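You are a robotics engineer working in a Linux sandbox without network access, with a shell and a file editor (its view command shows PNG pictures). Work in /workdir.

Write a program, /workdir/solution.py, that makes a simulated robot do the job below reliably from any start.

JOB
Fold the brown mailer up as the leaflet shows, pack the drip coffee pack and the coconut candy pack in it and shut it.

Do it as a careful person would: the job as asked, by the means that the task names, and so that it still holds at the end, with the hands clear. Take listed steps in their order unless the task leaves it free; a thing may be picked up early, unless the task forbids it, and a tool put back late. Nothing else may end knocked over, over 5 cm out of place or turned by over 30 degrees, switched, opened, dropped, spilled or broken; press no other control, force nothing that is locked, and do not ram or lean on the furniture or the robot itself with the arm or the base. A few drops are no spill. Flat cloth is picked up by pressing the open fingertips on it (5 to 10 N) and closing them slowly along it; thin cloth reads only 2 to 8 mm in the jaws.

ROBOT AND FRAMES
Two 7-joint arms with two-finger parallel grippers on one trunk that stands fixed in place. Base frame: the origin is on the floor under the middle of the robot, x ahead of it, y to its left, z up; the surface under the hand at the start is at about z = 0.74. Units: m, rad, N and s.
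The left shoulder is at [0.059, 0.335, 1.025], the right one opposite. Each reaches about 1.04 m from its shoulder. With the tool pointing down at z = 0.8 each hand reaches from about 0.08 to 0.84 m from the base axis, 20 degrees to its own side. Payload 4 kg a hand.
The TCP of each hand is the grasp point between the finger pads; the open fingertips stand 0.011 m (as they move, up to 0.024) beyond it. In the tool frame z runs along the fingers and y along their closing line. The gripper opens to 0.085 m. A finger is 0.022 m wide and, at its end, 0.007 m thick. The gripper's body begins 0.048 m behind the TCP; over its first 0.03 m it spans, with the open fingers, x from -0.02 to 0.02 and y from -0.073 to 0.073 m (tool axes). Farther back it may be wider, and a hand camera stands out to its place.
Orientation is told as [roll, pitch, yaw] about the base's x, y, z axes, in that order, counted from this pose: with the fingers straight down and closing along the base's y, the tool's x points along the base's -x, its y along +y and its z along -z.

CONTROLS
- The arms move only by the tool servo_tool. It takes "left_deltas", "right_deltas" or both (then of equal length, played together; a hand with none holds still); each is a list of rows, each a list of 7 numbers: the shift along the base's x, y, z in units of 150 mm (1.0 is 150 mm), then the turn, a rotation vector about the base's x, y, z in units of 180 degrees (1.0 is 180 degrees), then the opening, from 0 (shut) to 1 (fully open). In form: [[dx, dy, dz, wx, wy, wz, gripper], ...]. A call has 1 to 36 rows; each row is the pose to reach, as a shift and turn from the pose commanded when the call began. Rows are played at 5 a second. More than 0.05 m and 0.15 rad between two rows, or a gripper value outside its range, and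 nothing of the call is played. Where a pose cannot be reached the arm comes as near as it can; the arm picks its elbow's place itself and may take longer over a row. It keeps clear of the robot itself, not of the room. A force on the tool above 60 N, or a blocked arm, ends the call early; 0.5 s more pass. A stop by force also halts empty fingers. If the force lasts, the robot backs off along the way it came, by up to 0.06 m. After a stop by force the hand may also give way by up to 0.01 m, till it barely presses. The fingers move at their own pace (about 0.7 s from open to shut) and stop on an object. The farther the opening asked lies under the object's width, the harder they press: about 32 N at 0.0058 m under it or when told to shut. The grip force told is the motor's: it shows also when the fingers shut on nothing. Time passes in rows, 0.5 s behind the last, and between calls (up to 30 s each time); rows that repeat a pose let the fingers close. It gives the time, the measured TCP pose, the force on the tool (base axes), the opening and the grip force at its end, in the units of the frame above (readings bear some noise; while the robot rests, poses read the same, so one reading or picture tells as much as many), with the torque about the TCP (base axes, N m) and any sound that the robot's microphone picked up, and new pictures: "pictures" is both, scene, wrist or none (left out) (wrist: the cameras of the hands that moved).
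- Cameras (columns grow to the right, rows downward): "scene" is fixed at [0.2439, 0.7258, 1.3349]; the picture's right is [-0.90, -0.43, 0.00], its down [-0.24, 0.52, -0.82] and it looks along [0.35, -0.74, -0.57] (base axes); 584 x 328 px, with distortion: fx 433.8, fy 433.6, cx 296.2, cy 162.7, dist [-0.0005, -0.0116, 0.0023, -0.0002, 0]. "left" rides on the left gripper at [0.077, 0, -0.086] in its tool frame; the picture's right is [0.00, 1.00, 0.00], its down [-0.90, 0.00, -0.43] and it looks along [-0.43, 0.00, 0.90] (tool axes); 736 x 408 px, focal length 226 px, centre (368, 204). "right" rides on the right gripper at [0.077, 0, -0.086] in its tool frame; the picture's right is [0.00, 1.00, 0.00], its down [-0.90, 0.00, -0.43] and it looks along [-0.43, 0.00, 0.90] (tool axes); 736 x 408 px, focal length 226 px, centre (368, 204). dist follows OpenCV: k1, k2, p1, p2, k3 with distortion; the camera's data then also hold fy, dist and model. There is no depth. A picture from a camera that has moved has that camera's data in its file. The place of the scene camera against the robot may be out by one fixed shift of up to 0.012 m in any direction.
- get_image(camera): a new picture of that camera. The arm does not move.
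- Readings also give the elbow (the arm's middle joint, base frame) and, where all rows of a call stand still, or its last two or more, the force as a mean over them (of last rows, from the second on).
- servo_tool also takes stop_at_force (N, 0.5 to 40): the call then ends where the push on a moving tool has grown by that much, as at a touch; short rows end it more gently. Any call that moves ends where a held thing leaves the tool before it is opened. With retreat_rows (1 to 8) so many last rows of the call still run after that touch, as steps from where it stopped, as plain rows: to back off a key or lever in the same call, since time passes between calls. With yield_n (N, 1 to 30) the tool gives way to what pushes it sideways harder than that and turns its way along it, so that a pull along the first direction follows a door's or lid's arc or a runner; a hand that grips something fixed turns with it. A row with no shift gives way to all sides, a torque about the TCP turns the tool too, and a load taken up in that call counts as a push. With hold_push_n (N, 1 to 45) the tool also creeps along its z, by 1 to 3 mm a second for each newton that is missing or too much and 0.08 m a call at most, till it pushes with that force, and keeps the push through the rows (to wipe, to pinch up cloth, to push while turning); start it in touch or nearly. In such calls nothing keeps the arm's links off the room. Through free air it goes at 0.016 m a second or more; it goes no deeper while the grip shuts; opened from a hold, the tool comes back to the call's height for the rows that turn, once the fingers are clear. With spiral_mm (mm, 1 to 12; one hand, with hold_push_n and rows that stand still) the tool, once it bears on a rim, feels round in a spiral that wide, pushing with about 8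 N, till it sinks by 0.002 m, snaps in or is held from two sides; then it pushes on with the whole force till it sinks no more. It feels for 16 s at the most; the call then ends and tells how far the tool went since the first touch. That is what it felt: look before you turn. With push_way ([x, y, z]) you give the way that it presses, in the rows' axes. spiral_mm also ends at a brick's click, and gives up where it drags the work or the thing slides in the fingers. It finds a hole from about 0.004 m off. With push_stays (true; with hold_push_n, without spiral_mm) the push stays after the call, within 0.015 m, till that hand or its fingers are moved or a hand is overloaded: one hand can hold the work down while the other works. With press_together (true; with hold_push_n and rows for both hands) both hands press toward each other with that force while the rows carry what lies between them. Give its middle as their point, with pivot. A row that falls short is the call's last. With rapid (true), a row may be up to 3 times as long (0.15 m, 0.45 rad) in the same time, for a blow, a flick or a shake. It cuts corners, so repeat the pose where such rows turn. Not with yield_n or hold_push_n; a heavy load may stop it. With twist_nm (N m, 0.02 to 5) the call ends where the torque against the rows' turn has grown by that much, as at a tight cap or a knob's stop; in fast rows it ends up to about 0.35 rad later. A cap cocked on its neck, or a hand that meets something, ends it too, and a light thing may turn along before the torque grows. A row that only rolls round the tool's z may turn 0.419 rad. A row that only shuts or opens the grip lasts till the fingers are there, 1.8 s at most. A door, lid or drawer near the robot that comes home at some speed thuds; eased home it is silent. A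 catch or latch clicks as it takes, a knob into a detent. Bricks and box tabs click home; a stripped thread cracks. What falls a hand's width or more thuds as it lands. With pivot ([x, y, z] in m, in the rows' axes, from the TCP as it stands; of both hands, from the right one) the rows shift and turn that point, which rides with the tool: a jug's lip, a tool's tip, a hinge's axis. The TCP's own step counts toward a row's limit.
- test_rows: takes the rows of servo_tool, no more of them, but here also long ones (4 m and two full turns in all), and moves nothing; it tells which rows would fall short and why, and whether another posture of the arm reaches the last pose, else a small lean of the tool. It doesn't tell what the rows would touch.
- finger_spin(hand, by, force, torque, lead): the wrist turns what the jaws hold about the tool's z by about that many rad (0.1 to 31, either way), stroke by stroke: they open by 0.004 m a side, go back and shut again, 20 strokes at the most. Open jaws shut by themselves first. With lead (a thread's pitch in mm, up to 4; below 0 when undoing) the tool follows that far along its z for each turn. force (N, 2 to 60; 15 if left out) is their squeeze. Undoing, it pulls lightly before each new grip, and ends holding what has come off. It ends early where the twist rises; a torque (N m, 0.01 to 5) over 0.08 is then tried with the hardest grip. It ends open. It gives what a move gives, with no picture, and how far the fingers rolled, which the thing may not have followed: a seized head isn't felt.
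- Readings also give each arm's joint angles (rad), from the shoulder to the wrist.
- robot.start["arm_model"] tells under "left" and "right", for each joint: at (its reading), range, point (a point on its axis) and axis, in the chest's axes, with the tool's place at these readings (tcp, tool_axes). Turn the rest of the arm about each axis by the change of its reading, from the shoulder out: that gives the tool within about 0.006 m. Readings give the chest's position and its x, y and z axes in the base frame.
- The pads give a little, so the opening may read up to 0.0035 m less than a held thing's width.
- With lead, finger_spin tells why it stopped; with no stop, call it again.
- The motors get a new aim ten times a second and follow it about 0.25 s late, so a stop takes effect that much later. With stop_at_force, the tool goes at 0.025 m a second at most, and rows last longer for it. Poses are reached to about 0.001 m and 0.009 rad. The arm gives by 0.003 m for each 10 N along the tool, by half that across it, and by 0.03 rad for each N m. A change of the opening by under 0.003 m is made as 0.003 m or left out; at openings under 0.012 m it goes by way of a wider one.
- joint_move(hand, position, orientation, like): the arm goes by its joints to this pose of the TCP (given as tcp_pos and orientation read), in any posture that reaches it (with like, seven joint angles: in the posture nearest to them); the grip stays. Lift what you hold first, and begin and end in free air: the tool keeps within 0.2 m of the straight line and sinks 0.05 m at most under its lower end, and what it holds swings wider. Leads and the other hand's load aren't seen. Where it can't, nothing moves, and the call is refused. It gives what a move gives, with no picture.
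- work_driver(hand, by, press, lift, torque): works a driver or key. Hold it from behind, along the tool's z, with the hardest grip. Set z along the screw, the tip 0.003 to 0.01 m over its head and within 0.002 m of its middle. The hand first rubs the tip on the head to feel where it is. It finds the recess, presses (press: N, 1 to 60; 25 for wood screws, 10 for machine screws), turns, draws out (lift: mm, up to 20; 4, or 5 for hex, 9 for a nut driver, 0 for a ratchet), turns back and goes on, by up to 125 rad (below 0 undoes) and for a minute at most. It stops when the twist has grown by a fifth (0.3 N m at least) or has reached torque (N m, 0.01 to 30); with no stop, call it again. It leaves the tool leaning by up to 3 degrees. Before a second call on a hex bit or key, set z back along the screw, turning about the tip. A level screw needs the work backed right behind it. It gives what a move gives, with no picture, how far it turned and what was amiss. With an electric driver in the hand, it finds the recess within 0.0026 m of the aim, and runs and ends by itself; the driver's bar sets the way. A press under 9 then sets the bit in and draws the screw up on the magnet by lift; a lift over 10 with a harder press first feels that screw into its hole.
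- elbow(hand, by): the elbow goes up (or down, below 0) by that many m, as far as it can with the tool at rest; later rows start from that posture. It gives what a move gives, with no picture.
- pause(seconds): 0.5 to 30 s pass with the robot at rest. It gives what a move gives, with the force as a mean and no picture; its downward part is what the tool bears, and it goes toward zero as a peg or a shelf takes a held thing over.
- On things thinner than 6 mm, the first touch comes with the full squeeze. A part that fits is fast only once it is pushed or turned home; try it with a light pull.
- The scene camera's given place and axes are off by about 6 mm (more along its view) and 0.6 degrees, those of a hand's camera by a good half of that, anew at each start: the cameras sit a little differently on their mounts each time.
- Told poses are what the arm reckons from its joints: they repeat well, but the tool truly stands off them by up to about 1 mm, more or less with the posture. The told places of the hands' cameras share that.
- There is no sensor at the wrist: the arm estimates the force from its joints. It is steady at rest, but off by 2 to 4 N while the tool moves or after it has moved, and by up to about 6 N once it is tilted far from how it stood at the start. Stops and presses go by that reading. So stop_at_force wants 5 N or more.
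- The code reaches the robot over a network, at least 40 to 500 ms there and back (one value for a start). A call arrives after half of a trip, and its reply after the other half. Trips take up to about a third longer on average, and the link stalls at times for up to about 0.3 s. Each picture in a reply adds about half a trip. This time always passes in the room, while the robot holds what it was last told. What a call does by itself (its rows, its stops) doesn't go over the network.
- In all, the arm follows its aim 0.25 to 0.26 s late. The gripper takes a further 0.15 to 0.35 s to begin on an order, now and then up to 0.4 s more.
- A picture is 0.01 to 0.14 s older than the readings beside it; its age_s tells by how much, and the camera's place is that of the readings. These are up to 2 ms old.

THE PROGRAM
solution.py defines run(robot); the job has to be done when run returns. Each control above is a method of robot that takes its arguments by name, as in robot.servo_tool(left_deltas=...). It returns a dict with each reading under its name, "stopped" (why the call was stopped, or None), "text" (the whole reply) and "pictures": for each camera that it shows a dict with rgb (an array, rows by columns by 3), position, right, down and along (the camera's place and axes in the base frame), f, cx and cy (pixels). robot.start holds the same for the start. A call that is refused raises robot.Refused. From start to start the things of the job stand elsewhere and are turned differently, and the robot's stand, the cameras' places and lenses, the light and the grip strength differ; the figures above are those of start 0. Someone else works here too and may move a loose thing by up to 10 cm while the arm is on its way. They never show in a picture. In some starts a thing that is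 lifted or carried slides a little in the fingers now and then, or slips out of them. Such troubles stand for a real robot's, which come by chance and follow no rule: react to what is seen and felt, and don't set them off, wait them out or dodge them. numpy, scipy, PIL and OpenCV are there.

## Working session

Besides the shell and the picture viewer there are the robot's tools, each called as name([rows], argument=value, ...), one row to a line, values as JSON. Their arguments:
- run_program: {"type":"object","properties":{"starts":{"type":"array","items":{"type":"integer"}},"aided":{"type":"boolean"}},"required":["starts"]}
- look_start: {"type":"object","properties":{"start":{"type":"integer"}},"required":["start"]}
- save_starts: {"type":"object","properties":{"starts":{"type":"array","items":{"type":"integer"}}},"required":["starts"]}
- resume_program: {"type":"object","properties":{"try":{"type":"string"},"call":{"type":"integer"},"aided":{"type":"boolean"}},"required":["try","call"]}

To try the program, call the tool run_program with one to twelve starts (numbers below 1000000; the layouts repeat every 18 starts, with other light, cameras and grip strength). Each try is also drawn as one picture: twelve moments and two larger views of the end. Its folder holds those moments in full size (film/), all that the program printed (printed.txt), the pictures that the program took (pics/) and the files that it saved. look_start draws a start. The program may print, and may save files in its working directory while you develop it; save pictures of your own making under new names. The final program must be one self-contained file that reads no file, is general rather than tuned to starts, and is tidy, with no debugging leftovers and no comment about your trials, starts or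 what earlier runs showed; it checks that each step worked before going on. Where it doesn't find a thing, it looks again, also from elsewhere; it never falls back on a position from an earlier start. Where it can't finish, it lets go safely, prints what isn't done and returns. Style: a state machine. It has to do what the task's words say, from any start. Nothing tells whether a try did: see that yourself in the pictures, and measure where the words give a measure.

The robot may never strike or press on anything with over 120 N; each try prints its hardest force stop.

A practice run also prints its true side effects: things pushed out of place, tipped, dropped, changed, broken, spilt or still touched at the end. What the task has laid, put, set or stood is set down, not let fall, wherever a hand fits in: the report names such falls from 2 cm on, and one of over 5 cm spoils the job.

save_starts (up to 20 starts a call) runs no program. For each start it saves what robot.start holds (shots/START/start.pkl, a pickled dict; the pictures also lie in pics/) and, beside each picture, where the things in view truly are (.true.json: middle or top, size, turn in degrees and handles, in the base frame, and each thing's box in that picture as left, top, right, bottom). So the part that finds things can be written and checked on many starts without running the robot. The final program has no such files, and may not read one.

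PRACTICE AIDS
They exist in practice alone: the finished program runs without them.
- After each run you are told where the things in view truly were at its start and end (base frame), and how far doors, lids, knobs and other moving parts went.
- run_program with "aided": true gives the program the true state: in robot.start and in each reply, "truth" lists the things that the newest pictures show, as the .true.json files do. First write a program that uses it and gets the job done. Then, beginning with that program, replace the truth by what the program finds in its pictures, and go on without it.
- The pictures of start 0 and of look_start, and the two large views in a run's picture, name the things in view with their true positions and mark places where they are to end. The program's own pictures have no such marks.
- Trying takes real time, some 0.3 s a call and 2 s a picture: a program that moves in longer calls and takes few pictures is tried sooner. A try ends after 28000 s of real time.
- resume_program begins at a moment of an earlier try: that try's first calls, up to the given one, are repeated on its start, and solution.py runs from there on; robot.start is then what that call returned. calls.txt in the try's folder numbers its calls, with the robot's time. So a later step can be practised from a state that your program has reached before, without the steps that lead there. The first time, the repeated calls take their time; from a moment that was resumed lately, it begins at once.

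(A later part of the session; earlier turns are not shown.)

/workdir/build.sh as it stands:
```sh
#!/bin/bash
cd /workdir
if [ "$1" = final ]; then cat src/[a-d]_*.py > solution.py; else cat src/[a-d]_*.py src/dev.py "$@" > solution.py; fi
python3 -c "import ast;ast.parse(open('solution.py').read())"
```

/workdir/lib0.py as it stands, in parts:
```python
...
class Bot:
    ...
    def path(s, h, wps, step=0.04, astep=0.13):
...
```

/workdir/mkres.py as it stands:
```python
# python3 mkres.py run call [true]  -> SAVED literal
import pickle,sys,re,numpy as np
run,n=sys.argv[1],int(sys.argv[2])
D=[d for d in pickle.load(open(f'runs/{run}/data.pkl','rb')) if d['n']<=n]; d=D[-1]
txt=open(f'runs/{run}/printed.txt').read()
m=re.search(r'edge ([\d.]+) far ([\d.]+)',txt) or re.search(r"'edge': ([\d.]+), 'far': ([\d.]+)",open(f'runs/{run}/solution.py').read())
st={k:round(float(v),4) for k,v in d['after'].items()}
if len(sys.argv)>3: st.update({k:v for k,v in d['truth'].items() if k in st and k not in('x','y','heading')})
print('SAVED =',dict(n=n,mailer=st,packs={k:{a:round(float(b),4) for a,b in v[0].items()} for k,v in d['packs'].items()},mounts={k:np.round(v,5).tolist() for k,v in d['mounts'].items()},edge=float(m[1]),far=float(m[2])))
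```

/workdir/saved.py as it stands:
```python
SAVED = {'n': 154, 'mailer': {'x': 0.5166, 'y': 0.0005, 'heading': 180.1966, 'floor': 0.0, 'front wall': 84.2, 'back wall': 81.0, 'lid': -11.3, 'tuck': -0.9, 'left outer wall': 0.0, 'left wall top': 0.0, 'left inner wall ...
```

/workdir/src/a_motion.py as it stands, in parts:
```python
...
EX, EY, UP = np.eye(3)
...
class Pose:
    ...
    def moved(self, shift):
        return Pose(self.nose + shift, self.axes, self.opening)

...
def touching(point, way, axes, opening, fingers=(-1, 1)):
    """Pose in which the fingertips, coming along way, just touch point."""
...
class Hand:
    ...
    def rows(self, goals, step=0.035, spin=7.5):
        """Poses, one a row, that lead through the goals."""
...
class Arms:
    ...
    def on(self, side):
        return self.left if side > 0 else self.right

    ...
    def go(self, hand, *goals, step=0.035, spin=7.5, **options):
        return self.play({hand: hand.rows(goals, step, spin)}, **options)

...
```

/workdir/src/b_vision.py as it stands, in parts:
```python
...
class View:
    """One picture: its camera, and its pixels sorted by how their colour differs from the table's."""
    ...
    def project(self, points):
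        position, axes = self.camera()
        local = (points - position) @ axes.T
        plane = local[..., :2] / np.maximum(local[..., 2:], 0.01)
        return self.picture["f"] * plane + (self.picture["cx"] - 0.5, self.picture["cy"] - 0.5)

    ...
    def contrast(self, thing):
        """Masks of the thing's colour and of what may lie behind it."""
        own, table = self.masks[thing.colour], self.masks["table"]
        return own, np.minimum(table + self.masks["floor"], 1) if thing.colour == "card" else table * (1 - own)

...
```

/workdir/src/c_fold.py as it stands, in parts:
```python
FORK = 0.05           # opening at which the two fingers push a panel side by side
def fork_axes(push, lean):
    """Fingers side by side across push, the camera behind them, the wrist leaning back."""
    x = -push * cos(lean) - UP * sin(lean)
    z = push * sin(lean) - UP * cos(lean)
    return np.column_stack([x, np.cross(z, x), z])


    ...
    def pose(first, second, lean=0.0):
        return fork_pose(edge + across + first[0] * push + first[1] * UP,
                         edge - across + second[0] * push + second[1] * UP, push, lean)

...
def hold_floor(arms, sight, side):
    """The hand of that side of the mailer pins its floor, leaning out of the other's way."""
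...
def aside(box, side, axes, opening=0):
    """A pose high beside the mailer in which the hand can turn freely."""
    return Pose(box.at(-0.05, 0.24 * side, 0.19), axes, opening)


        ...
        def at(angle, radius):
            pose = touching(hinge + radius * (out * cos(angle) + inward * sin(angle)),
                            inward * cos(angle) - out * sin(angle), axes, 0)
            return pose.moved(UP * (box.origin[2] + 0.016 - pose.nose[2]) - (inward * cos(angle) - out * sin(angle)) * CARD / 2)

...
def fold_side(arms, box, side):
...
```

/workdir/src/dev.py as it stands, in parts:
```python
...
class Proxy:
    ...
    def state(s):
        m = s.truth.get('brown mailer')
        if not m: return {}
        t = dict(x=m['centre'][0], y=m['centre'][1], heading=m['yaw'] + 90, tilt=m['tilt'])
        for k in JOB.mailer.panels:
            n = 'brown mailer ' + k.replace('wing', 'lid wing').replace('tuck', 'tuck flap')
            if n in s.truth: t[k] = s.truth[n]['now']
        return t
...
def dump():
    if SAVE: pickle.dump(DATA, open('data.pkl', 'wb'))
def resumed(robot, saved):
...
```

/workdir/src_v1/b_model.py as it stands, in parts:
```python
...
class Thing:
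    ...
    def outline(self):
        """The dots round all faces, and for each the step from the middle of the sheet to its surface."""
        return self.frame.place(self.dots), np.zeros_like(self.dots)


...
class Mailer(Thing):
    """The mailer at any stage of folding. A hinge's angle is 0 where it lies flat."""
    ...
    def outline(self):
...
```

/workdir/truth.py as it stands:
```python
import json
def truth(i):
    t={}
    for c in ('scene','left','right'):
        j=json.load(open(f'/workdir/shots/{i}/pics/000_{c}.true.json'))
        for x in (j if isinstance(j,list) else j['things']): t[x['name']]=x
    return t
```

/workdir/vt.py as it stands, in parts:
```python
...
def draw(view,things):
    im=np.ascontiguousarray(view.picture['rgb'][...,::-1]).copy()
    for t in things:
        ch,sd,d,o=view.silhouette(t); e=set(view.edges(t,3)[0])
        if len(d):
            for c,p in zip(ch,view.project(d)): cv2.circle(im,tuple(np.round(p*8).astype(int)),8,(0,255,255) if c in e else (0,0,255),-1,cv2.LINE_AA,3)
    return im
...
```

resume_program(try="039_start11", call=154, aided=true)

```text
start 11: the program ran to its end; ended at 527 s after 31 calls; force stops 0; side effects: gift box is still touched; picture: runs/040_start11/film.png
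truly, at the start (base frame, m): brown mailer middle [0.631, -0.049, 0.741], turned 29.0 degrees; drip coffee pack middle [0.672, 0.296, 0.749], turned -8.0 degrees; brown mailer inside top [0.629, -0.045, 0.743], turned 29.0 degrees; coconut candy pack middle [0.665, -0.368, 0.749], turned 74.0 degrees; brown mailer tuck flap middle [0.499, 0.19, 0.741], turned to -0.0 degrees (shut 90.0, open 0.0); brown mailer lid middle [0.541, 0.113, 0.741], turned to -0.0 degrees (shut 90.0, open 0.0); brown mailer left front ear middle [0.568, -0.188, 0.741], turned to -0.0 degrees (shut 90.0, open 0.0); brown mailer right lid wing middle [0.637, 0.167, 0.741], turned to 0.0 degrees (shut 90.0, open 0.0); brown mailer left lid wing middle [0.444, 0.06, 0.741], turned to 0.0 degrees (shut 90.0, open 0.0); brown mailer back wall middle [0.586, 0.033, 0.741], turned to -0.0 degrees (shut 90.0, open 0.0); brown mailer left inner wall middle [0.456, -0.145, 0.741], turned to 0.0 degrees (shut 90.0, open 0.0); brown mailer left wall top middle [0.486, -0.128, 0.741], turned to 0.0 degrees (shut 90.0, open 0.0); brown mailer left outer wall middle [0.517, -0.112, 0.741], turned to 0.0 degrees (shut 90.0, open 0.0); brown mailer right back ear middle [0.693, 0.091, 0.741], turned to 0.0 degrees (shut 90.0, open 0.0); brown mailer front wall middle [0.676, -0.13, 0.741], turned to 0.0 degrees (shut 90.0, open 0.0); brown mailer left back ear middle [0.479, -0.028, 0.741], turned to 0.0 degrees (shut 90.0, open 0.0)
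truly, at the end (base frame, m): brown mailer middle [0.518, 0.0, 0.741], turned 90.0 degrees; drip coffee pack middle [0.706, 0.343, 0.749], turned -8.0 degrees; brown mailer inside top [0.514, 0.0, 0.743], turned 90.0 degrees; coconut candy pack middle [0.686, -0.367, 0.749], turned 73.0 degrees; brown mailer front wall middle [0.584, 0.0, 0.772], turned to 82.6 degrees (shut 90.0, open 0.0); brown mailer right front ear middle [0.556, 0.096, 0.775], turned to 87.4 degrees (shut 90.0, open 0.0); brown mailer right back ear middle [0.48, 0.096, 0.775], turned to 88.0 degrees (shut 90.0, open 0.0); brown mailer back wall middle [0.452, 0.0, 0.773], turned to 82.6 degrees (shut 90.0, open 0.0); brown mailer right outer wall middle [0.518, 0.13, 0.742], turned to 0.0 degrees (shut 90.0, open 0.0); brown mailer left front ear middle [0.556, -0.096, 0.775], turned to 88.0 degrees (shut 90.0, open 0.0); brown mailer left back ear middle [0.48, -0.096, 0.775], turned to 87.4 degrees (shut 90.0, open 0.0); brown mailer right wall top middle [0.519, 0.165, 0.742], turned to 0.0 degrees (shut 90.0, open 0.0); brown mailer lid middle [0.429, 0.0, 0.861], turned to -11.3 degrees (shut 90.0, open 0.0); brown mailer left inner wall middle [0.518, -0.111, 0.809], turned to 69.5 degrees (shut 90.0, open 0.0); brown mailer left outer wall middle [0.518, -0.119, 0.766], turned to 50.3 degrees (shut 90.0, open 0.0); brown mailer right lid wing middle [0.429, 0.11, 0.862], turned to 0.1 degrees (shut 90.0, open 0.0)
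truly, parts that move: brown mailer tuck flap turns from 90 (shut) to 0 (open) degrees: -0 at the start, -0.9 to 3 on the way, -0.9 at the end; brown mailer lid turns from 90 (shut) to 0 (open) degrees: -0 at the start, -26.4 to 9.4 on the way, -11.3 at the end; brown mailer left front ear turns from 90 (shut) to 0 (open) degrees: -0 at the start, -40 to 150 on the way, 88 at the end; brown mailer right lid wing turns from 90 (shut) to 0 (open) degrees: 0 at the start, 0 to 0.1 on the way, 0.1 at the end; brown mailer left lid wing turns from 90 (shut) to 0 (open) degrees: 0 at the start, 0 to 0.1 on the way, 0.1 at the end; brown mailer back wall turns from 90 (shut) to 0 (open) degrees: -0 at the start, -0 to 152.9 on the way, 82.6 at the end; brown mailer left inner wall turns from 90 (shut) to 0 (open) degrees: 0 at the start, 0 to 118.9 on the way, 69.5 at the end; brown mailer left wall top turns from 90 (shut) to 0 (open) degrees: 0 at the start, 0 to 72.1 on the way, 40.4 at the end
#161 fold_side:961 r[-49.6, 240.6, 191.1] o50.4 F[-1, -1, 1] F=82 B=80 lid=-11 Lfe=88 Lbe=87 Rfe=88 Rbe=88 @0.517,0.0,180
#162 lift_edge:800 r[0.3, 251.5, 1.3] o50.4 F[0, 1, -1]
#163 lift_edge:801 r[-0.4, 251.7, -2.9] o50.4 F[0, 0, 2]
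#164 lift_edge:804 r[0.8, 250.9, -2.6] o50.4 F[-2, 2, 1]
#165 lift_edge:805 r[0.2, 244.9, -2.4] o49.9 F[-1, 3, -1]
#166 lift_edge:822 r[-0.0, 223.2, 20.8] o50.4 F[-1, 2, 0] Lo=10 Lt=7 Li=7
#167 fold_side:965 r[0.3, 108.4, 109.7] o50.4 F[-2, 4, 1] Lo=82
#168 fold_side:966 r[0.4, 205.2, 41.7] o50.4 F[-1, 2, 2] Lo=39 Lt=1 Li=1
#169 fold_side:968 r[-0.2, 274.9, 42.0] o50.4 F[0, 2, 2]
#170 fold_side:974 r[-1.5, 265.1, 17.4] o71.5 F[-1, 5, 8]
#171 fold_side:977 r[2.5, 122.5, 77.9] o70.4 F[2, 4, 1] Lo=87 Lt=4 Li=3 Lfe=89 Lbe=89
#172 fold_side:978 r[2.5, 87.0, 70.3] o70.7 F[1, 4, 2] Lo=92 Lt=35 Li=13 Lfe=105 Lbe=101
#173 fold_side:979 r[2.9, 73.9, 44.9] o70.7 F[0, 4, 4] Lt=72 Li=18
#174 fold_side:988 r[2.3, 71.8, 30.4] o53.1 F[-1, 3, 6] Lt=63 Li=56 Lfe=100 Lbe=98
#175 fold_side:989 r[2.5, 83.1, 23.0] o31.7 F[-2, 2, 7] Lo=91 Lt=61 Li=90 Lfe=92 Lbe=93
#176 fold_side:992 r[2.3, 85.8, 20.9] o26.9 F[0, 3, 7] Li=97 Lbe=92
#177 fold_side:992 r[2.9, 89.0, 20.3] o22.1 F[1, -2, -1] B=82 Lo=89 Lt=60 Li=104 Lfe=89 Lbe=89
#178 fold_side:992 r[0.8, 88.8, 21.8] o22.1 F[0, -1, 0]
#179 fold_side:992 r[1.1, 93.0, 22.4] o12.8 F[-1, 0, -3] Li=114
#180 fold_side:992 r[1.0, 93.4, 24.8] o12.5 F[0, -2, -1]
#181 fold_side:992 r[0.9, 94.8, 24.9] o9.1 F[-2, -2, 1] Lo=90 Li=119
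#182 fold_side:994 r[1.0, 95.2, 95.8] o30.1 F[-1, 0, 0] Lo=52 Lt=36 Li=70 Lfe=88 Lbe=87
#183 fold_side:996 r[1.3, 94.7, 74.3] o0.0 F[-1, 1, 1] Lt=38 Li=73
#184 fold_side:997 r[0.9, 94.8, 68.4] o0.0 F[0, 1, 3] B=83 Lo=50 Lt=40 Li=77
#185 fold_side:998 r[-48.7, 239.8, 189.8] o0.0 F[0, -2, 1] Li=70
```

```bash
cd /workdir; for r in 022 023 024 025 026 027; do echo == $r; grep -E "Rt=|Ri=|Lt=|Li=" runs/${r}_start14/printed.txt | cut -c1-150 | tail -18; done
```

```text
== 022
[lifted] t=323.9 L[-1.3  1.  -0.9] R[-7.5 -1.  22.9] ([0.531, -0.001, 0.741], 90.0, 0) Ri=6 Rt=7 Ro=10 Lfe=84 Lbe=81 Rfe=83 Rbe=83 F=82 B=80
[up] t=329.2 L[-0.2  1.7  0.5] R[-7.3 -0.9 22.7] ([0.531, -0.001, 0.741], 90.0, 0) Ri=6 Rt=7 Ro=82 Lfe=84 Lbe=81 Rfe=88 Rbe=88 F=81 B=80
[90] t=344.8 L[-0.1 -1.   1. ] R[-7.2 -0.7 22.7] ([0.531, -0.001, 0.741], 90.0, 0) Ri=4 Rt=4 Ro=87 Lfe=84 Lbe=81 Rfe=89 Rbe=89 F=81 B=80
[140] t=347.9 L[-1.4  3.8  1.4] R[-7.1 -0.6 22.3] ([0.531, -0.001, 0.741], 90.0, 0) Ri=13 Rt=34 Ro=92 Lfe=84 Lbe=81 Rfe=104 Rbe=102 F=81 B=80
[180] t=350.8 L[-1.4  0.6  3.6] R[-7.  -0.5 22.4] ([0.531, -0.001, 0.741], 90.0, 0) Ri=19 Rt=71 Ro=92 Lfe=84 Lbe=81 Rfe=104 Rbe=102 F=81 B=80
[210] t=354.5 L[0.4 1.4 2.2] R[-6.9 -0.6 22.1] ([0.531, -0.001, 0.741], 90.0, 0) Ri=55 Rt=64 Ro=91 Lfe=84 Lbe=81 Rfe=95 Rbe=96 F=81 B=80
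[240] t=357.6 L[-0.7  1.5  8.2] R[-6.8 -0.6 22.2] ([0.531, -0.001, 0.741], 90.0, 0) Ri=89 Rt=59 Ro=91 Lfe=84 Lbe=81 Rfe=94 Rbe=94 F=81 B=80
[264] t=360.5 L[ 2.  -1.8  6.9] R[-6.7 -0.6 22.3] ([0.531, -0.001, 0.741], 90.0, 0) Ri=110 Rt=60 Ro=90 Lfe=84 Lbe=81 Rfe=90 Rbe=90 F=82 B=81
[shut] t=363.8 L[-1.6  1.1 12.3] R[-6.5 -0.4 22.2] ([0.531, -0.001, 0.741], 90.0, 0) Ri=118 Rt=62 Ro=90 Lfe=84 Lbe=81 Rfe=90 Rbe=90 F=82 B=82
[open] t=367.6 L[-0.4 -2.7  1.7] R[-6.7 -0.5 22.6] ([0.531, -0.001, 0.741], 90.0, 0) Ri=108 Rt=59 Ro=89 Lfe=84 Lbe=81 Rfe=89 Rbe=89 F=82 B=82
[free] t=372.0 L[ 0.5 -0.2  0. ] R[-6.4 -0.7 22.5] ([0.531, -0.001, 0.741], 90.0, 0) Ri=68 Ro=52 Lfe=84 Lbe=81 Rfe=83 Rbe=83 F=82 B=82
[side done] t=376.9 L[0.3 0.  0.1] R[-2.8  0.4 -0.4] ([0.531, -0.002, 0.741], 90.0, 0) Ri=67 Rt=37 Ro=52 Lfe=84 Lbe=81 Rfe=83 Rbe=83
== 023
[start] t=363.8 L[-1.6  1.1 12.3] R[-6.5 -0.4 22.2] ([0.531, -0.001, 0.741], 90.0, 0) Ri=118 Rt=62 Ro=90 Lfe=84 Lbe=81 Rfe=90 Rbe=90 F=82 B=82
[down0.003] t=366.9 L[-5.1  4.5 25.6] R[-6.2 -0.3 21.9] ([0.531, -0.001, 0.741], 90.0, 0) Ri=118 Rt=62 Ro=90 Lfe=84 Lbe=81 Rfe=90 Rbe=90 F=82 B=83
[down0.006] t=370.6 L[-7.   5.3 30.7] R[-5.9 -0.3 21.7] ([0.531, -0.001, 0.741], 90.0, 0) Ri=116 Rt=64 Ro=90 Lfe=84 Lbe=81 Rfe=90 Rbe=90 F=83 B=83
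[down0.009] t=374.3 L[-7.9  6.1 33.6] R[-5.8 -0.2 21.6] ([0.531, -0.001, 0.741], 90.0, 0) Ri=114 Rt=66 Ro=90 Lfe=84 Lbe=81 Rfe=90 Rbe=90 F=83 B=83
[down0.012] t=378.1 L[-7.4  6.5 34.1] R[-5.7 -0.3 21.6] ([0.531, -0.001, 0.741], 90.0, 0) Ri=112 Rt=68 Ro=90 Lfe=84 Lbe=81 Rfe=90 Rbe=90 F=83 B=83
[open] t=382.1 L[ 0.4 -1.6 -0.2] R[-6.5 -0.6 22.5] ([0.531, -0.001, 0.741], 90.0, 0) Ri=107 Rt=59 Ro=89 Lfe=84 Lbe=81 Rfe=89 Rbe=89 F=83 B=83
[free] t=386.8 L[ 0.1 -1.1 -1. ] R[-6.6 -0.8 22.7] ([0.532, -0.001, 0.741], 90.0, 0) Ri=70 Ro=52 Lfe=84 Lbe=81 Rfe=83 Rbe=83 F=83 B=83
== 024
[180] t=349 L[0 2 4] R[-6 -2 21] 0.502,0.04,90 Ri=17 Rt=74 Ro=91 Lfe=89 Lbe=87 Rfe=98 Rbe=96 F=84 B=82 lid=-12
[210] t=353 L[0 0 4] R[-6 -2 21] 0.502,0.04,90 Ri=40 Rt=81 Ro=90 Lfe=89 Lbe=87 Rfe=90 Rbe=95 F=84 B=83 lid=-12
[240] t=356 L[-2  2  4] R[-6 -2 21] 0.502,0.04,90 Ri=63 Rt=86 Ro=90 Lfe=89 Lbe=87 Rfe=90 Rbe=93 F=84 B=84
[264] t=360 L[-1 -2  8] R[-6 -2 21] 0.502,0.04,90 Ri=78 Rt=87 Ro=89 Lfe=89 Lbe=87 Rfe=89 Rbe=89 F=84 B=84 lid=-12
[shut] t=363 L[-4 -2 15] R[-5 -2 21] 0.502,0.04,90 Ri=84 Rt=83 Ro=89 Lfe=89 Lbe=87 Rfe=89 Rbe=89 F=84 B=84 lid=-12
[down] t=367 L[-6 -1 22] R[-5 -1 22] 0.502,0.04,90 Ri=86 Rt=82 Ro=89 Lfe=89 Lbe=87 Rfe=89 Rbe=89 F=84 B=84 lid=-12
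[open] t=370 L[0 0 0] R[-6 -1 23] 0.502,0.04,90 Ri=85 Rt=80 Ro=89 Lfe=89 Lbe=87 Rfe=89 Rbe=89 F=84 B=84 lid=-12
[free] t=373 L[-1 -1 -2] R[-6 -1 22] 0.502,0.04,90 Ri=50 Ro=52 Lfe=89 Lbe=87 Rfe=88 Rbe=88 F=84 B=84 lid=-12
== 025
[start] t=356 L[-2  2  4] R[-6 -2 21] 0.502,0.04,90 Ri=63 Rt=86 Ro=90 Lfe=89 Lbe=87 Rfe=90 Rbe=93 F=84 B=84
[o0.028] t=359 L[-4  2  2] R[-6 -2 21] 0.502,0.04,90 Ri=68 Rt=89 Ro=90 Lfe=89 Lbe=87 Rfe=90 Rbe=92 F=84 B=84 lid=-12
[o0.022] t=362 L[-2  2  0] R[-6 -2 21] 0.502,0.04,90 Ri=74 Rt=90 Ro=90 Lfe=89 Lbe=87 Rfe=90 Rbe=91 F=84 B=84 lid=-12
[o0.016] t=366 L[-3  0  0] R[-5 -1 21] 0.503,0.04,90 Ri=89 Rt=80 Ro=89 Lfe=89 Lbe=87 Rfe=89 Rbe=89 F=84 B=84 lid=-12
[o0.012] t=369 L[-1  2 -1] R[-5 -1 22] 0.503,0.04,89 Ri=103 Rt=71 Ro=90 Lfe=89 Lbe=87 Rfe=90 Rbe=90 F=84 B=84 lid=-12
[o0] t=372 L[-1  3 -1] R[-5 -1 22] 0.503,0.04,89 Ri=111 Rt=69 Ro=90 Lfe=89 Lbe=87 Rfe=90 Rbe=90 F=84 B=84 lid=-12
[down0.0] t=376 L[-4  4  5] R[-5 -1 22] 0.503,0.04,89 Ri=110 Rt=70 Ro=90 Lfe=89 Lbe=87 Rfe=90 Rbe=90 F=84 B=84 lid=-12
[down0.004] t=380 L[-6  5 12] R[-4 -1 22] 0.503,0.04,89 Ri=110 Rt=70 Ro=90 Lfe=89 Lbe=87 Rfe=90 Rbe=90 F=84 B=84 lid=-12
[down0.008] t=383 L[-8  6 19] R[-4 -1 22] 0.503,0.04,89 Ri=110 Rt=70 Ro=90 Lfe=89 Lbe=87 Rfe=90 Rbe=90 F=84 B=84 lid=-12
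[open] t=386 L[0 0 1] R[-5 -1 22] 0.503,0.04,89 Ri=107 Rt=72 Ro=90 Lfe=89 Lbe=87 Rfe=90 Rbe=90 F=84 B=84 lid=-12
[free] t=391 L[ 0 -2  0] R[-5 -1 22] 0.503,0.04,89 Ri=107 Rt=72 Ro=90 Lfe=89 Lbe=87 Rfe=90 Rbe=90 F=84 B=84 lid=-12
== 026
[start] t=391 L[ 0 -2  0] R[-5 -1 22] 0.503,0.04,89 Ri=107 Rt=72 Ro=90 Lfe=89 Lbe=87 Rfe=90 Rbe=90 F=84 B=84 lid=-12
[touch] t=397 L[ 0 -2  2] R[-4 -1 22] 0.503,0.04,89 Ri=99 Rt=80 Ro=90 Lfe=89 Lbe=87 Rfe=90 F=88 B=88 lid=-12
[press0.002] t=400 L[ 0 -3  4] R[-5 -1 22] 0.503,0.04,89 Ri=99 Rt=80 Ro=90 Lfe=89 Lbe=87 Rfe=90 F=88 B=88 lid=-12
[press0.004] t=404 L[-1 -1  8] R[-4 -1 22] 0.503,0.04,89 Ri=99 Rt=80 Ro=90 Lfe=89 Lbe=87 Rfe=90 F=88 B=88 lid=-12
[press0.007] t=407 L[-3 -2 13] R[-4 -1 22] 0.503,0.04,89 Ri=99 Rt=80 Ro=90 Lfe=89 Lbe=87 Rfe=90 F=88 B=88 lid=-12
[press0.01] t=410 L[-4 -1 17] R[-4 -1 22] 0.503,0.04,89 Ri=98 Rt=81 Ro=90 Lfe=89 Lbe=87 Rfe=90 F=88 B=88 lid=-12
[free] t=413 L[-1 -2 -2] R[-4 -1 22] 0.504,0.04,89 Ri=98 Rt=81 Ro=90 Lfe=89 Lbe=87 Rfe=90 F=88 B=88 lid=-12
[free] t=418 L[-1 -2 -1] R[-1  0  2] 0.503,0.039,89 Ri=98 Rt=81 Ro=90 Lfe=89 Rbe=90 F=88 B=88 lid=-12
== 027
[start] t=420 L[-1 -2 -1] R[-1  0  2] 0.503,0.039,89 Ri=98 Rt=81 Ro=90 Lfe=89 F=88 B=88 lid=-12
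[180] t=466 L[-5  1 21] R[-2  1  4] 0.503,0.039,89 Li=11 Lt=80 Lo=90 Ri=98 Rt=81 Ro=90 Lfe=90 Lbe=90 F=88 B=88 lid=-12
[210] t=470 L[-5  2 22] R[-3 -1  4] 0.503,0.039,89 Li=20 Lt=98 Lo=89 Ri=98 Rt=81 Ro=90 Lfe=90 Lbe=90 F=88 B=88 lid=-12
[240] t=473 L[-5  2 22] R[-3 -1  3] 0.503,0.039,89 Li=50 Lt=98 Lo=89 Ri=98 Rt=81 Ro=90 Lfe=90 Lbe=90 F=88 B=88 lid=-12
[shut] t=485 L[-5  1 21] R[-1 -2 -1] 0.503,0.038,89 Li=108 Lt=72 Lo=90 Ri=98 Rt=81 Ro=90 Lfe=90 Lbe=90 F=88 B=88 lid=-12
[open] t=490 L[-4  1 21] R[-1  1  2] 0.503,0.038,89 Li=100 Lt=79 Lo=90 Ri=98 Rt=81 Ro=90 Lfe=90 Lbe=90 F=88 B=88 lid=-12
[pressed] t=496 L[-4  1 21] R[-1  1  4] 0.503,0.038,89 Li=98 Lt=81 Lo=90 Ri=98 Rt=81 Ro=90 Lfe=90 Lbe=90 F=89 B=89 lid=-12
[free] t=501 L[-4  1 21] R[-2  1  1] 0.503,0.038,89 Li=98 Lt=81 Lo=90 Ri=98 Rt=81 Ro=90 Lfe=90 Lbe=90 F=89 B=89 lid=-12
[end] t=506 L[ 2 -3 -1] R[-1  0  1] 0.503,0.04,89 Li=98 Lt=81 Lo=90 Ri=98 Rt=81 Ro=90 Rbe=90 F=89 B=89 lid=-12
```

```bash
cd /workdir && cat > t3.py <<'E'
def square_walls(arms, box, side):
    out = side * box.v
    hand = arms.on(out[1])
    over = touching(box.at(0, 0.096 * side, 0.076), -UP, fork_axes(-out, 0), FORK)
    arms.go(hand, aside(box, side, over.axes, FORK), over.moved(0.03 * UP), over)
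    for i in range(7):
        arms.go(hand, over.moved(-(0.008 + 0.002 * i) * UP), step=0.002, loaded=True)
    arms.go(hand, over.moved(0.03 * UP), step=0.01)

def run(robot):
    global TRACE
    job = resumed(robot, SAVED); arms = job.arms; box = job.mailer.frame
    try:
        TRACE = True
        square_walls(arms, box, 1)
        arms.go(arms.right, aside(box, 1, arms.right.pose.axes, FORK))
        holder = hold_floor(arms, job.sight, -1)
        fold_side(arms, box, 1)
    except Trouble as t: print('TROUBLE', t)
    finally: dump()
E
./build.sh saved.py t3.py
```

```text
(no output)
```

resume_program(try="039_start11", call=154, aided=true)

```text
start 11: the program ran to its end; ended at 549 s after 43 calls; force stops 0; side effects: gift box is still touched; picture: runs/041_start11/film.png
truly, at the start (base frame, m): brown mailer middle [0.631, -0.049, 0.741], turned 29.0 degrees; drip coffee pack middle [0.672, 0.296, 0.749], turned -8.0 degrees; brown mailer inside top [0.629, -0.045, 0.743], turned 29.0 degrees; coconut candy pack middle [0.665, -0.368, 0.749], turned 74.0 degrees; brown mailer tuck flap middle [0.499, 0.19, 0.741], turned to -0.0 degrees (shut 90.0, open 0.0); brown mailer lid middle [0.541, 0.113, 0.741], turned to -0.0 degrees (shut 90.0, open 0.0); brown mailer left front ear middle [0.568, -0.188, 0.741], turned to -0.0 degrees (shut 90.0, open 0.0); brown mailer right lid wing middle [0.637, 0.167, 0.741], turned to 0.0 degrees (shut 90.0, open 0.0); brown mailer left lid wing middle [0.444, 0.06, 0.741], turned to 0.0 degrees (shut 90.0, open 0.0); brown mailer back wall middle [0.586, 0.033, 0.741], turned to -0.0 degrees (shut 90.0, open 0.0); brown mailer left inner wall middle [0.456, -0.145, 0.741],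 turned to 0.0 degrees (shut 90.0, open 0.0); brown mailer left wall top middle [0.486, -0.128, 0.741], turned to 0.0 degrees (shut 90.0, open 0.0); brown mailer left outer wall middle [0.517, -0.112, 0.741], turned to 0.0 degrees (shut 90.0, open 0.0); brown mailer right back ear middle [0.693, 0.091, 0.741], turned to 0.0 degrees (shut 90.0, open 0.0); brown mailer front wall middle [0.676, -0.13, 0.741], turned to 0.0 degrees (shut 90.0, open 0.0); brown mailer left back ear middle [0.479, -0.028, 0.741], turned to 0.0 degrees (shut 90.0, open 0.0)
truly, at the end (base frame, m): brown mailer middle [0.518, 0.0, 0.741], turned 90.0 degrees; drip coffee pack middle [0.706, 0.343, 0.749], turned -8.0 degrees; brown mailer inside top [0.514, 0.0, 0.743], turned 90.0 degrees; coconut candy pack middle [0.686, -0.367, 0.749], turned 73.0 degrees; brown mailer front wall middle [0.58, 0.0, 0.773], turned to 88.0 degrees (shut 90.0, open 0.0); brown mailer right front ear middle [0.553, 0.096, 0.773], turned to 87.4 degrees (shut 90.0, open 0.0); brown mailer right back ear middle [0.483, 0.096, 0.773], turned to 88.0 degrees (shut 90.0, open 0.0); brown mailer back wall middle [0.455, 0.0, 0.773], turned to 88.0 degrees (shut 90.0, open 0.0); brown mailer right outer wall middle [0.518, 0.13, 0.742], turned to 0.0 degrees (shut 90.0, open 0.0); brown mailer left inner wall middle [0.518, -0.092, 0.775], turned to 98.2 degrees (shut 90.0, open 0.0); brown mailer left front ear middle [0.553, -0.095, 0.773], turned to 89.5 degrees (shut 90.0, open 0.0); brown mailer left outer wall middle [0.518, -0.099, 0.773], turned to 89.6 degrees (shut 90.0, open 0.0); brown mailer left wall top middle [0.518, -0.095, 0.805], turned to 81.0 degrees (shut 90.0, open 0.0); brown mailer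 lid middle [0.44, 0.0, 0.863], turned to -11.3 degrees (shut 90.0, open 0.0); brown mailer left back ear middle [0.482, -0.095, 0.773], turned to 89.5 degrees (shut 90.0, open 0.0); brown mailer right wall top middle [0.518, 0.165, 0.742], turned to 0.0 degrees (shut 90.0, open 0.0)
truly, parts that move: brown mailer tuck flap turns from 90 (shut) to 0 (open) degrees: -0 at the start, -0.9 to -0 on the way, -0.9 at the end; brown mailer lid turns from 90 (shut) to 0 (open) degrees: -0 at the start, -11.3 to -0 on the way, -11.3 at the end; brown mailer left front ear turns from 90 (shut) to 0 (open) degrees: -0 at the start, -0 to 93.3 on the way, 89.5 at the end; brown mailer right lid wing turns from 90 (shut) to 0 (open) degrees: 0 at the start, 0 to 0.1 on the way, 0.1 at the end; brown mailer left lid wing turns from 90 (shut) to 0 (open) degrees: 0 at the start, 0 to 0.1 on the way, 0.1 at the end; brown mailer back wall turns from 90 (shut) to 0 (open) degrees: -0 at the start, -0 to 88 on the way, 88 at the end; brown mailer left inner wall turns from 90 (shut) to 0 (open) degrees: 0 at the start, 0 to 99.7 on the way, 98.2 at the end; brown mailer left wall top turns from 90 (shut) to 0 (open) degrees: 0 at the start, 0 to 94.5 on the way, 81 at the end
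1]
#158 square_wal:1369 r[0.0, 96.8, 61.1] o50.4 F[-2, 2, 2]
#159 square_wal:1369 r[0.1, 96.7, 58.9] o50.4 F[-2, 1, 2]
#160 square_wal:1369 r[-0.4, 96.6, 58.3] o50.4 F[-2, 1, 4]
#161 square_wal:1369 r[-0.1, 96.4, 57.8] o50.4 F[-2, 2, 8]
#162 square_wal:1369 r[-0.4, 96.0, 56.6] o50.9 F[0, 1, 7] F=85 B=83
#163 square_wal:1370 r[0.5, 96.1, 102.9] o50.4 F[1, 2, 0] B=82
#164 run:1378 r[-49.9, 238.9, 189.3] o50.4 F[-2, 1, 2]
#165 hold_floor:918 l[-21.6, -62.1, 118.5] o0.0 F[0, 0, -1]
#168 hold_floor:920 l[-10.3, -20.3, 15.7] o0.0 F[1, -1, 1]
#169 press_down:778 l[-11.0, -20.7, 7.3] o0.0 F[1, -1, 2]
#170 press_down:783 l[-11.1, -20.7, 6.8] o0.0 F[6, -3, 22]
#171 fold_side:961 r[-50.0, 239.8, 190.2] o50.4 F[-1, 1, 1]
#172 lift_edge:800 r[0.1, 251.9, 1.9] o50.4 F[1, 0, 2]
#173 lift_edge:801 r[0.4, 251.8, -2.9] o50.4 F[0, 1, 1]
#174 lift_edge:804 r[0.3, 251.7, -2.9] o50.4 F[-1, 1, 2]
#175 lift_edge:805 r[0.1, 244.6, -2.4] o50.4 F[-2, 4, -1]
#176 lift_edge:822 r[-0.5, 223.7, 20.2] o50.4 F[0, 2, 0] Lo=10 Lt=7 Li=6
#177 fold_side:965 r[0.4, 109.2, 109.7] o50.4 F[0, 4, 1] Lo=82
#178 fold_side:966 r[-0.0, 205.6, 42.3] o50.4 F[1, 1, 2] Lo=39 Lt=1 Li=1
#179 fold_side:968 r[-0.4, 276.3, 41.6] o50.4 F[1, 0, 1]
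#180 fold_side:974 r[-1.8, 266.4, 17.4] o71.5 F[-2, 6, 6]
#181 fold_side:977 r[1.5, 121.5, 78.6] o70.4 F[0, 4, 0] Lo=87 Lt=4 Li=4 Lfe=89 Lbe=89
#182 fold_side:978 r[1.7, 86.3, 70.4] o70.4 F[1, 5, 1] Lo=91 Lt=38 Li=13 Lfe=93 Lbe=92
#183 fold_side:979 r[1.5, 73.2, 44.9] o70.7 F[-1, 2, 4] Lt=73 Li=18 Lbe=93
#184 fold_side:988 r[2.2, 73.3, 30.1] o52.0 F[0, 2, 6] B=84 Lt=89 Li=31 Lfe=90 Lbe=92
#185 fold_side:989 r[2.0, 83.0, 22.2] o32.3 F[-1, 3, 6] Lt=92 Li=57 Lbe=93
#186 fold_side:992 r[2.3, 86.2, 19.9] o26.4 F[-2, 0, 2] B=85 Lt=94 Li=65 Lbe=92
#187 fold_side:992 r[1.5, 85.6, 20.5] o28.8 F[1, 1, -2] Lo=89 Li=62 Lbe=89
#188 fold_side:992 r[-0.1, 86.8, 22.5] o32.0 F[0, -1, 2] Lt=92
#189 fold_side:992 r[0.2, 88.4, 21.9] o22.7 F[-3, 2, 0] Lt=94 Li=68
#190 fold_side:992 r[0.6, 91.3, 23.5] o17.6 F[-2, 2, -3] Lt=79 Li=90
#191 fold_side:992 r[0.5, 94.3, 24.8] o10.4 F[-1, 1, 0] Li=100
#192 fold_side:992 r[0.7, 94.2, 24.9] o10.4 F[-1, 2, 0] Lt=80
  #193 heard click, click
#193 fold_side:992 r[0.8, 94.7, 24.9] o9.6 F[-1, 3, 1] F=87 B=87 Lo=90 Lt=81
#194 fold_side:994 r[1.7, 94.5, 95.3] o30.4 F[0, 1, -1] Li=98
#195 fold_side:996 r[1.5, 94.4, 74.8] o0.0 F[-1, 1, 2]
#196 fold_side:997 r[0.9, 93.7, 67.0] o0.0 F[0, 0, 3] F=88 B=88
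#197 fold_side:998 r[-48.8, 240.2, 189.5] o0.0 F[0, 0, 2]
```

```bash
cd /workdir; ls runs/039_start0/pics | grep png | head -30 | tr '\n' ' '; ls runs/039_start0/pics | grep -c png; cat vt.py | head -50; python3 - <<'E'
import pickle
D=pickle.load(open('/workdir/runs/039_start0/data.pkl','rb'))
print([ (d['kind'][:6],d['pics']) for d in D][:12], sum(len(d['pics']) for d in D if d['kind']!='spot_pack'))
E
grep -c get_image runs/039_start0/calls.txt
```

```text
000_left.png 000_right.png 000_scene.png 001_left.png 002_right.png 004_left.png 005_right.png 008_left.png 009_right.png 012_right.png 023_left.png 024_right.png 027_left.png 028_right.png 039_left.png 040_right.png 042_left.png 043_right.png 054_left.png 055_right.png 057_right.png 058_left.png 096_left.png 097_right.png 099_right.png 100_left.png 117_left.png 118_right.png 120_right.png 121_left.png 68
import pickle,time,numpy as np,cv2
from truth import truth
G={}
exec(''.join(open(f'/workdir/src/{n}.py').read() for n in ('a_motion','b_model','b_vision')),G); globals().update(G)
def draw(view,things):
    im=np.ascontiguousarray(view.picture['rgb'][...,::-1]).copy()
    for t in things:
        ch,sd,d,o=view.silhouette(t); e=set(view.edges(t,3)[0])
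        if len(d):
            for c,p in zip(ch,view.project(d)): cv2.circle(im,tuple(np.round(p*8).astype(int)),8,(0,255,255) if c in e else (0,0,255),-1,cv2.LINE_AA,3)
    return im
def classes(v):
    m=v.masks; im=np.zeros(m['table'].shape+(3,))
    for k,c in dict(table=(90,90,90),card=(0,200,255),brown=(200,-200,0),floor=(0,0,150),green=(0,255,0)).items(): im+=m[k][...,None]*c
    return np.clip(im,0,255).astype(np.uint8)
if __name__=='__main__':
    ims=[]
    for i in range(18):
        s=pickle.load(open(f'shots/{i}/start.pkl','rb')); t=truth(i); t0=time.time()
        views=[View(s['pictures'][c],np.zeros(6)) for c in ('left','right')]
        tb=Table(views); m=Mailer(); search(m,views,tb.top,range(0,360,6)); t1=time.time(); fit(m,views,PLACE); T=t['brown mailer']
        out=f"{i} e={tb.edge:.3f} f={tb.far:.3f} {t1-t0:.1f}s {time.time()-t1:.1f}s d={np.round((m.frame.origin[:2]-T['centre'][:2])*1000,1)} {wrap(m.state['heading']-T['yaw']-90):.1f} {agreement(m,views).round()}"
        packs=[Pack('drip coffee pack','brown',.115,.052,.019),Pack('coconut candy pack','green',.1,.05,.018)]
        for p in packs:
            t1=time.time(); search(p,views,tb.top,range(0,180,12)); fit(p,views,PLACE); T=t[p.name]
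            out+=f" | {time.time()-t1:.1f}s {np.round((p.frame.origin[:2]-T['centre'][:2])*1000,0)} {wrap(2*(p.state['heading']-T['yaw']))/2:.0f} {agreement(p,views).round()}"
        print(out)
        if i in (0,4,12): ims+= [np.hstack([draw(views[1],[m]+packs),classes(views[1])])]
    cv2.imwrite('v/m.png',np.vstack(ims))
[('spot_p', [(4, 'left'), (5, 'right'), (7, 'left'), (8, 'right')]), ('spot_p', [(4, 'left'), (5, 'right'), (7, 'left'), (8, 'right')]), ('survey', [(1, 'left'), (2, 'right'), (4, 'left'), (5, 'right'), (7, 'left'), (8, 'right')]), ('spot_p', [(10, 'right')]), ('find_m', [(19, 'left'), (20, 'right')]), ('confir', [(22, 'left'), (23, 'right')]), ('find_m', [(31, 'left'), (32, 'right')]), ('confir', [(34, 'left'), (35, 'right')]), ('find_m', [(43, 'left'), (44, 'right')]), ('confir', [(46, 'right'), (47, 'left')]), ('find_m', [(75, 'left'), (76, 'right')]), ('confir', [(78, 'right'), (79, 'left')])] 62
65
```

```bash
cd /workdir && cat > off.py <<'E'
import pickle,json,glob,os,time,numpy as np,cv2
from vt import *
def load(run):
    D=pickle.load(open(f'runs/{run}/data.pkl','rb'))
    calls=[int(l.split()[0]) for l in open(f'runs/{run}/calls.txt') if 'get_image' in l]
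    files=sorted(f for f in glob.glob(f'runs/{run}/pics/*.png') if not os.path.basename(f).startswith('000') and 'scene' not in f)
    files.sort(key=lambda f:int(os.path.basename(f).split('_')[0]))
    m=dict(zip(calls[-len(files):],files))
    for d in D: d['files']=[m.get(n) for n,h in d['pics']]
    return D
def views_of(d,last=None):
    out=[]
    for f,(n,h) in list(zip(d['files'],d['pics']))[-(last or 99):]:
        assert h in f,(f,h)
        p=json.load(open(f[:-4]+'.json')); p['rgb']=cv2.imread(f)[...,::-1]; p['position']=np.array(p['position'])
        out.append(View(p,d['mounts'][h].copy()))
    return out
def true_mailer(d,prev=None):
    m=Mailer(); m.state.update(prev or {}); m.state.update({k:v for k,v in d['truth'].items() if k in m.state}); return m
SH = lambda k: {'front wall':'F','back wall':'B','lid':'lid','tuck':'T'}.get(k) or k[0].upper() + ''.join(w[0] for w in k.split()[1:] if w != 'wall')
E
cat > o1.py <<'E'
from off import *
def cover(view,thing):
    dots,skin=thing.outline(); im=np.zeros(view.masks['table'].shape,np.uint8)
    for s in (-1,1):
        px=np.round(np.clip(view.project(dots+s*skin),-3000,3000)*8).astype(np.int32)
        for face in thing.faces.values(): cv2.fillPoly(im,[px[face]],1,shift=3)
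    own,behind=view.contrast(thing)
    return float(np.sum((own-behind)[im>0]))
for run in ('039_start0',):
    prev={}
    for d in load(run):
        if d['kind']!='find_mailer': continue
        m=true_mailer(d,prev); prev=dict(m.state)
        if not d['args']: continue
        V=views_of(d,2); print(run,d['n'])
        for h in d['args']:
            t=m.state[h]; A=np.arange(-30,121,10); S=[]
            for a in A: m.state[h]=a; S.append(sum(cover(v,m) for v in V))
            m.state[h]=t; S=np.array(S); print(f"  {SH(h):4s}{t:4.0f}",' '.join(f"{x:4.0f}" for x in np.minimum(S.max()-S,999)))
print('          ',' '.join(f"{x:4.0f}" for x in A))
E
python3 o1.py
```

```text
039_start0 76
  B     90  999  999  999  999  999  999  999  999  999  999  999  999    0  999  999  999
  lid  -12  999  999    0  999  999  999  999  999  999  999  999  999  999  999  999  999
  T     -1  999  999  596    0  644  999  999  999  999  999  999  999  793  999  999  999
  F     25  999  999  999  999  474    0  483  999  999  999  999  999  999  999  999  999
  Lbe  -31    0  125  274  353  373  366  351  329  305  287  291  291  311  332  362  362
  Rbe  -31    0  119  289  366  381  375  366  355  343  337  345  363  395  438  441  442
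039_start0 93
  F     91  999  999  999  999  999  999  999  999  955  375  243  147   48    0   52  133
  Lfe  -27   13    0   64   78   78   78   78   78   78   78   78   78   78   78   78   78
  Rfe  -27   24    0   69   99   99   99   99   99   99   99   99   99   99   99   99   99
039_start0 123
  Lfe   89  803  668  520  329  128   41   28   23   14   10    7    5    5    0    0    1
  Lbe   87  672  578  467  291  108   31   23   16    7    8    5    5    0    0    0    0
039_start0 143
  Rfe   88  939  830  693  521  313  149   53   39   25   18   16    8    8    0    0    3
  Rbe   86  707  640  522  335  146   41   30   24   15   12    9    6    5    0    0    0
039_start0 180
  Lo    90  999  999  999  999  999  999  999  999  999  580  235  126    0    3   41   57
039_start0 214
  Ro    90  999  999  999  999  999  999  999  999  999  370  304  199    0    2   36   53
039_start0 268
  T     61  999  999  999  999  999  999  664  371  218    0   12  151  305  415  484  526
  Rw   102  999  999  999  999  999  584  133   45   25    4    0   11   20   23   23   10
039_start0 286
  Lw   102  999  999  999  999  999  999  694  316  208  209  199  169  137   65    0   73
039_start0 307
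  lid  -13  999  999  999  999  999  999  999  999  999  999  999  999  772   25    0   18
  T     61  999  999  999  999  999  972  540  146    0  112  204  265  292  252  128    1
            -30  -20  -10    0   10   20   30   40   50   60   70   80   90  100  110  120
```

```bash
cd /workdir && cat > o2.py <<'E'
from off import *
import sys
run=sys.argv[1]; ns=list(map(int,sys.argv[2:])); prev={}; rows=[]
for d in load(run):
    if d['kind'] not in('find_mailer','confirm'): continue
    m=true_mailer(d,prev); prev=dict(m.state)
    if d['n'] in ns:
        if d['truth'].get('lid',0)<0 and d['after']['lid']>60: m.state.update(lid=91,tuck=88)
        rows.append(np.hstack([draw(v,[m])[:340,130:610] for v in views_of(d,2)]))
cv2.imwrite('v/m.png',cv2.resize(np.vstack(rows),None,fx=1.3,fy=1.3,interpolation=cv2.INTER_CUBIC))
E
python3 o2.py 039_start0 214 286 307
```

```text
(no output)
```

View /workdir/v/m.png

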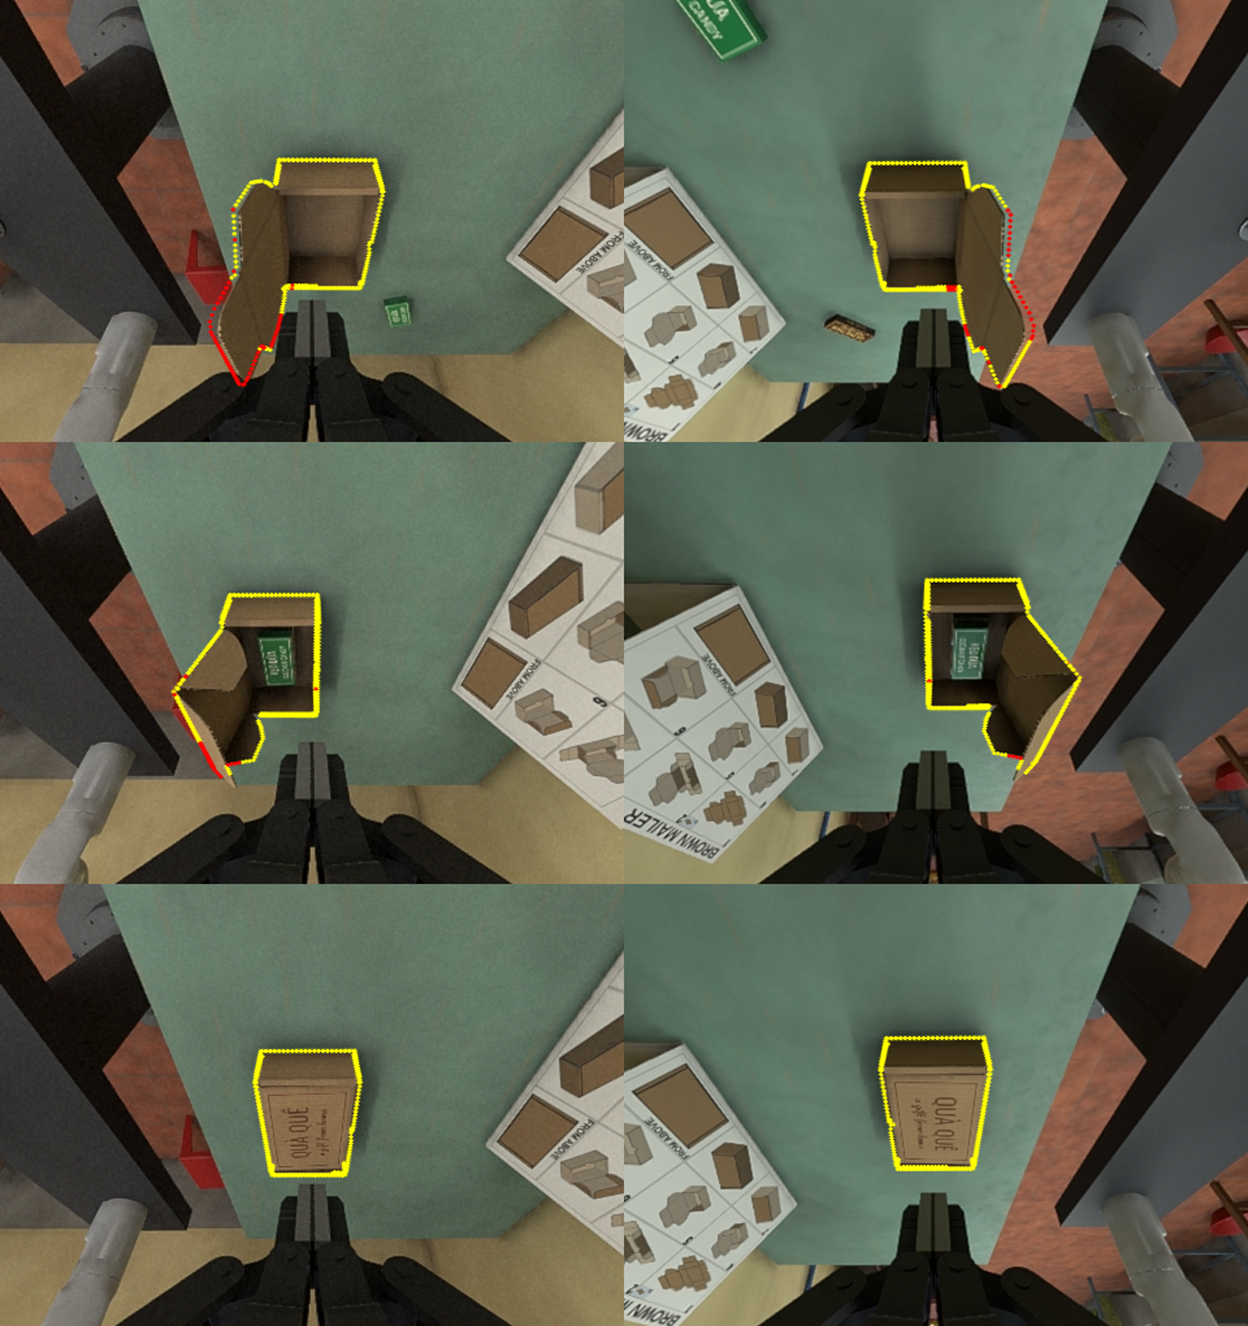

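```bash
cd /workdir && cat > o3.py <<'E'
from off import *
rows=[]
for run,ns in (('039_start0',(230,249)),('039_start11',(241,))):
  for d in load(run):
    if d['kind']=='find_mailer' and d['n'] in ns:
        V=views_of(d,2)
        rows.append(np.hstack([f(v)[90:260,290:450] for v in V for f in (lambda v:v.picture['rgb'][...,::-1],classes)]))
cv2.imwrite('v/m.png',cv2.resize(np.vstack(rows),None,fx=2,fy=2,interpolation=cv2.INTER_CUBIC))
E
python3 o3.py
```

```text
(no output)
```

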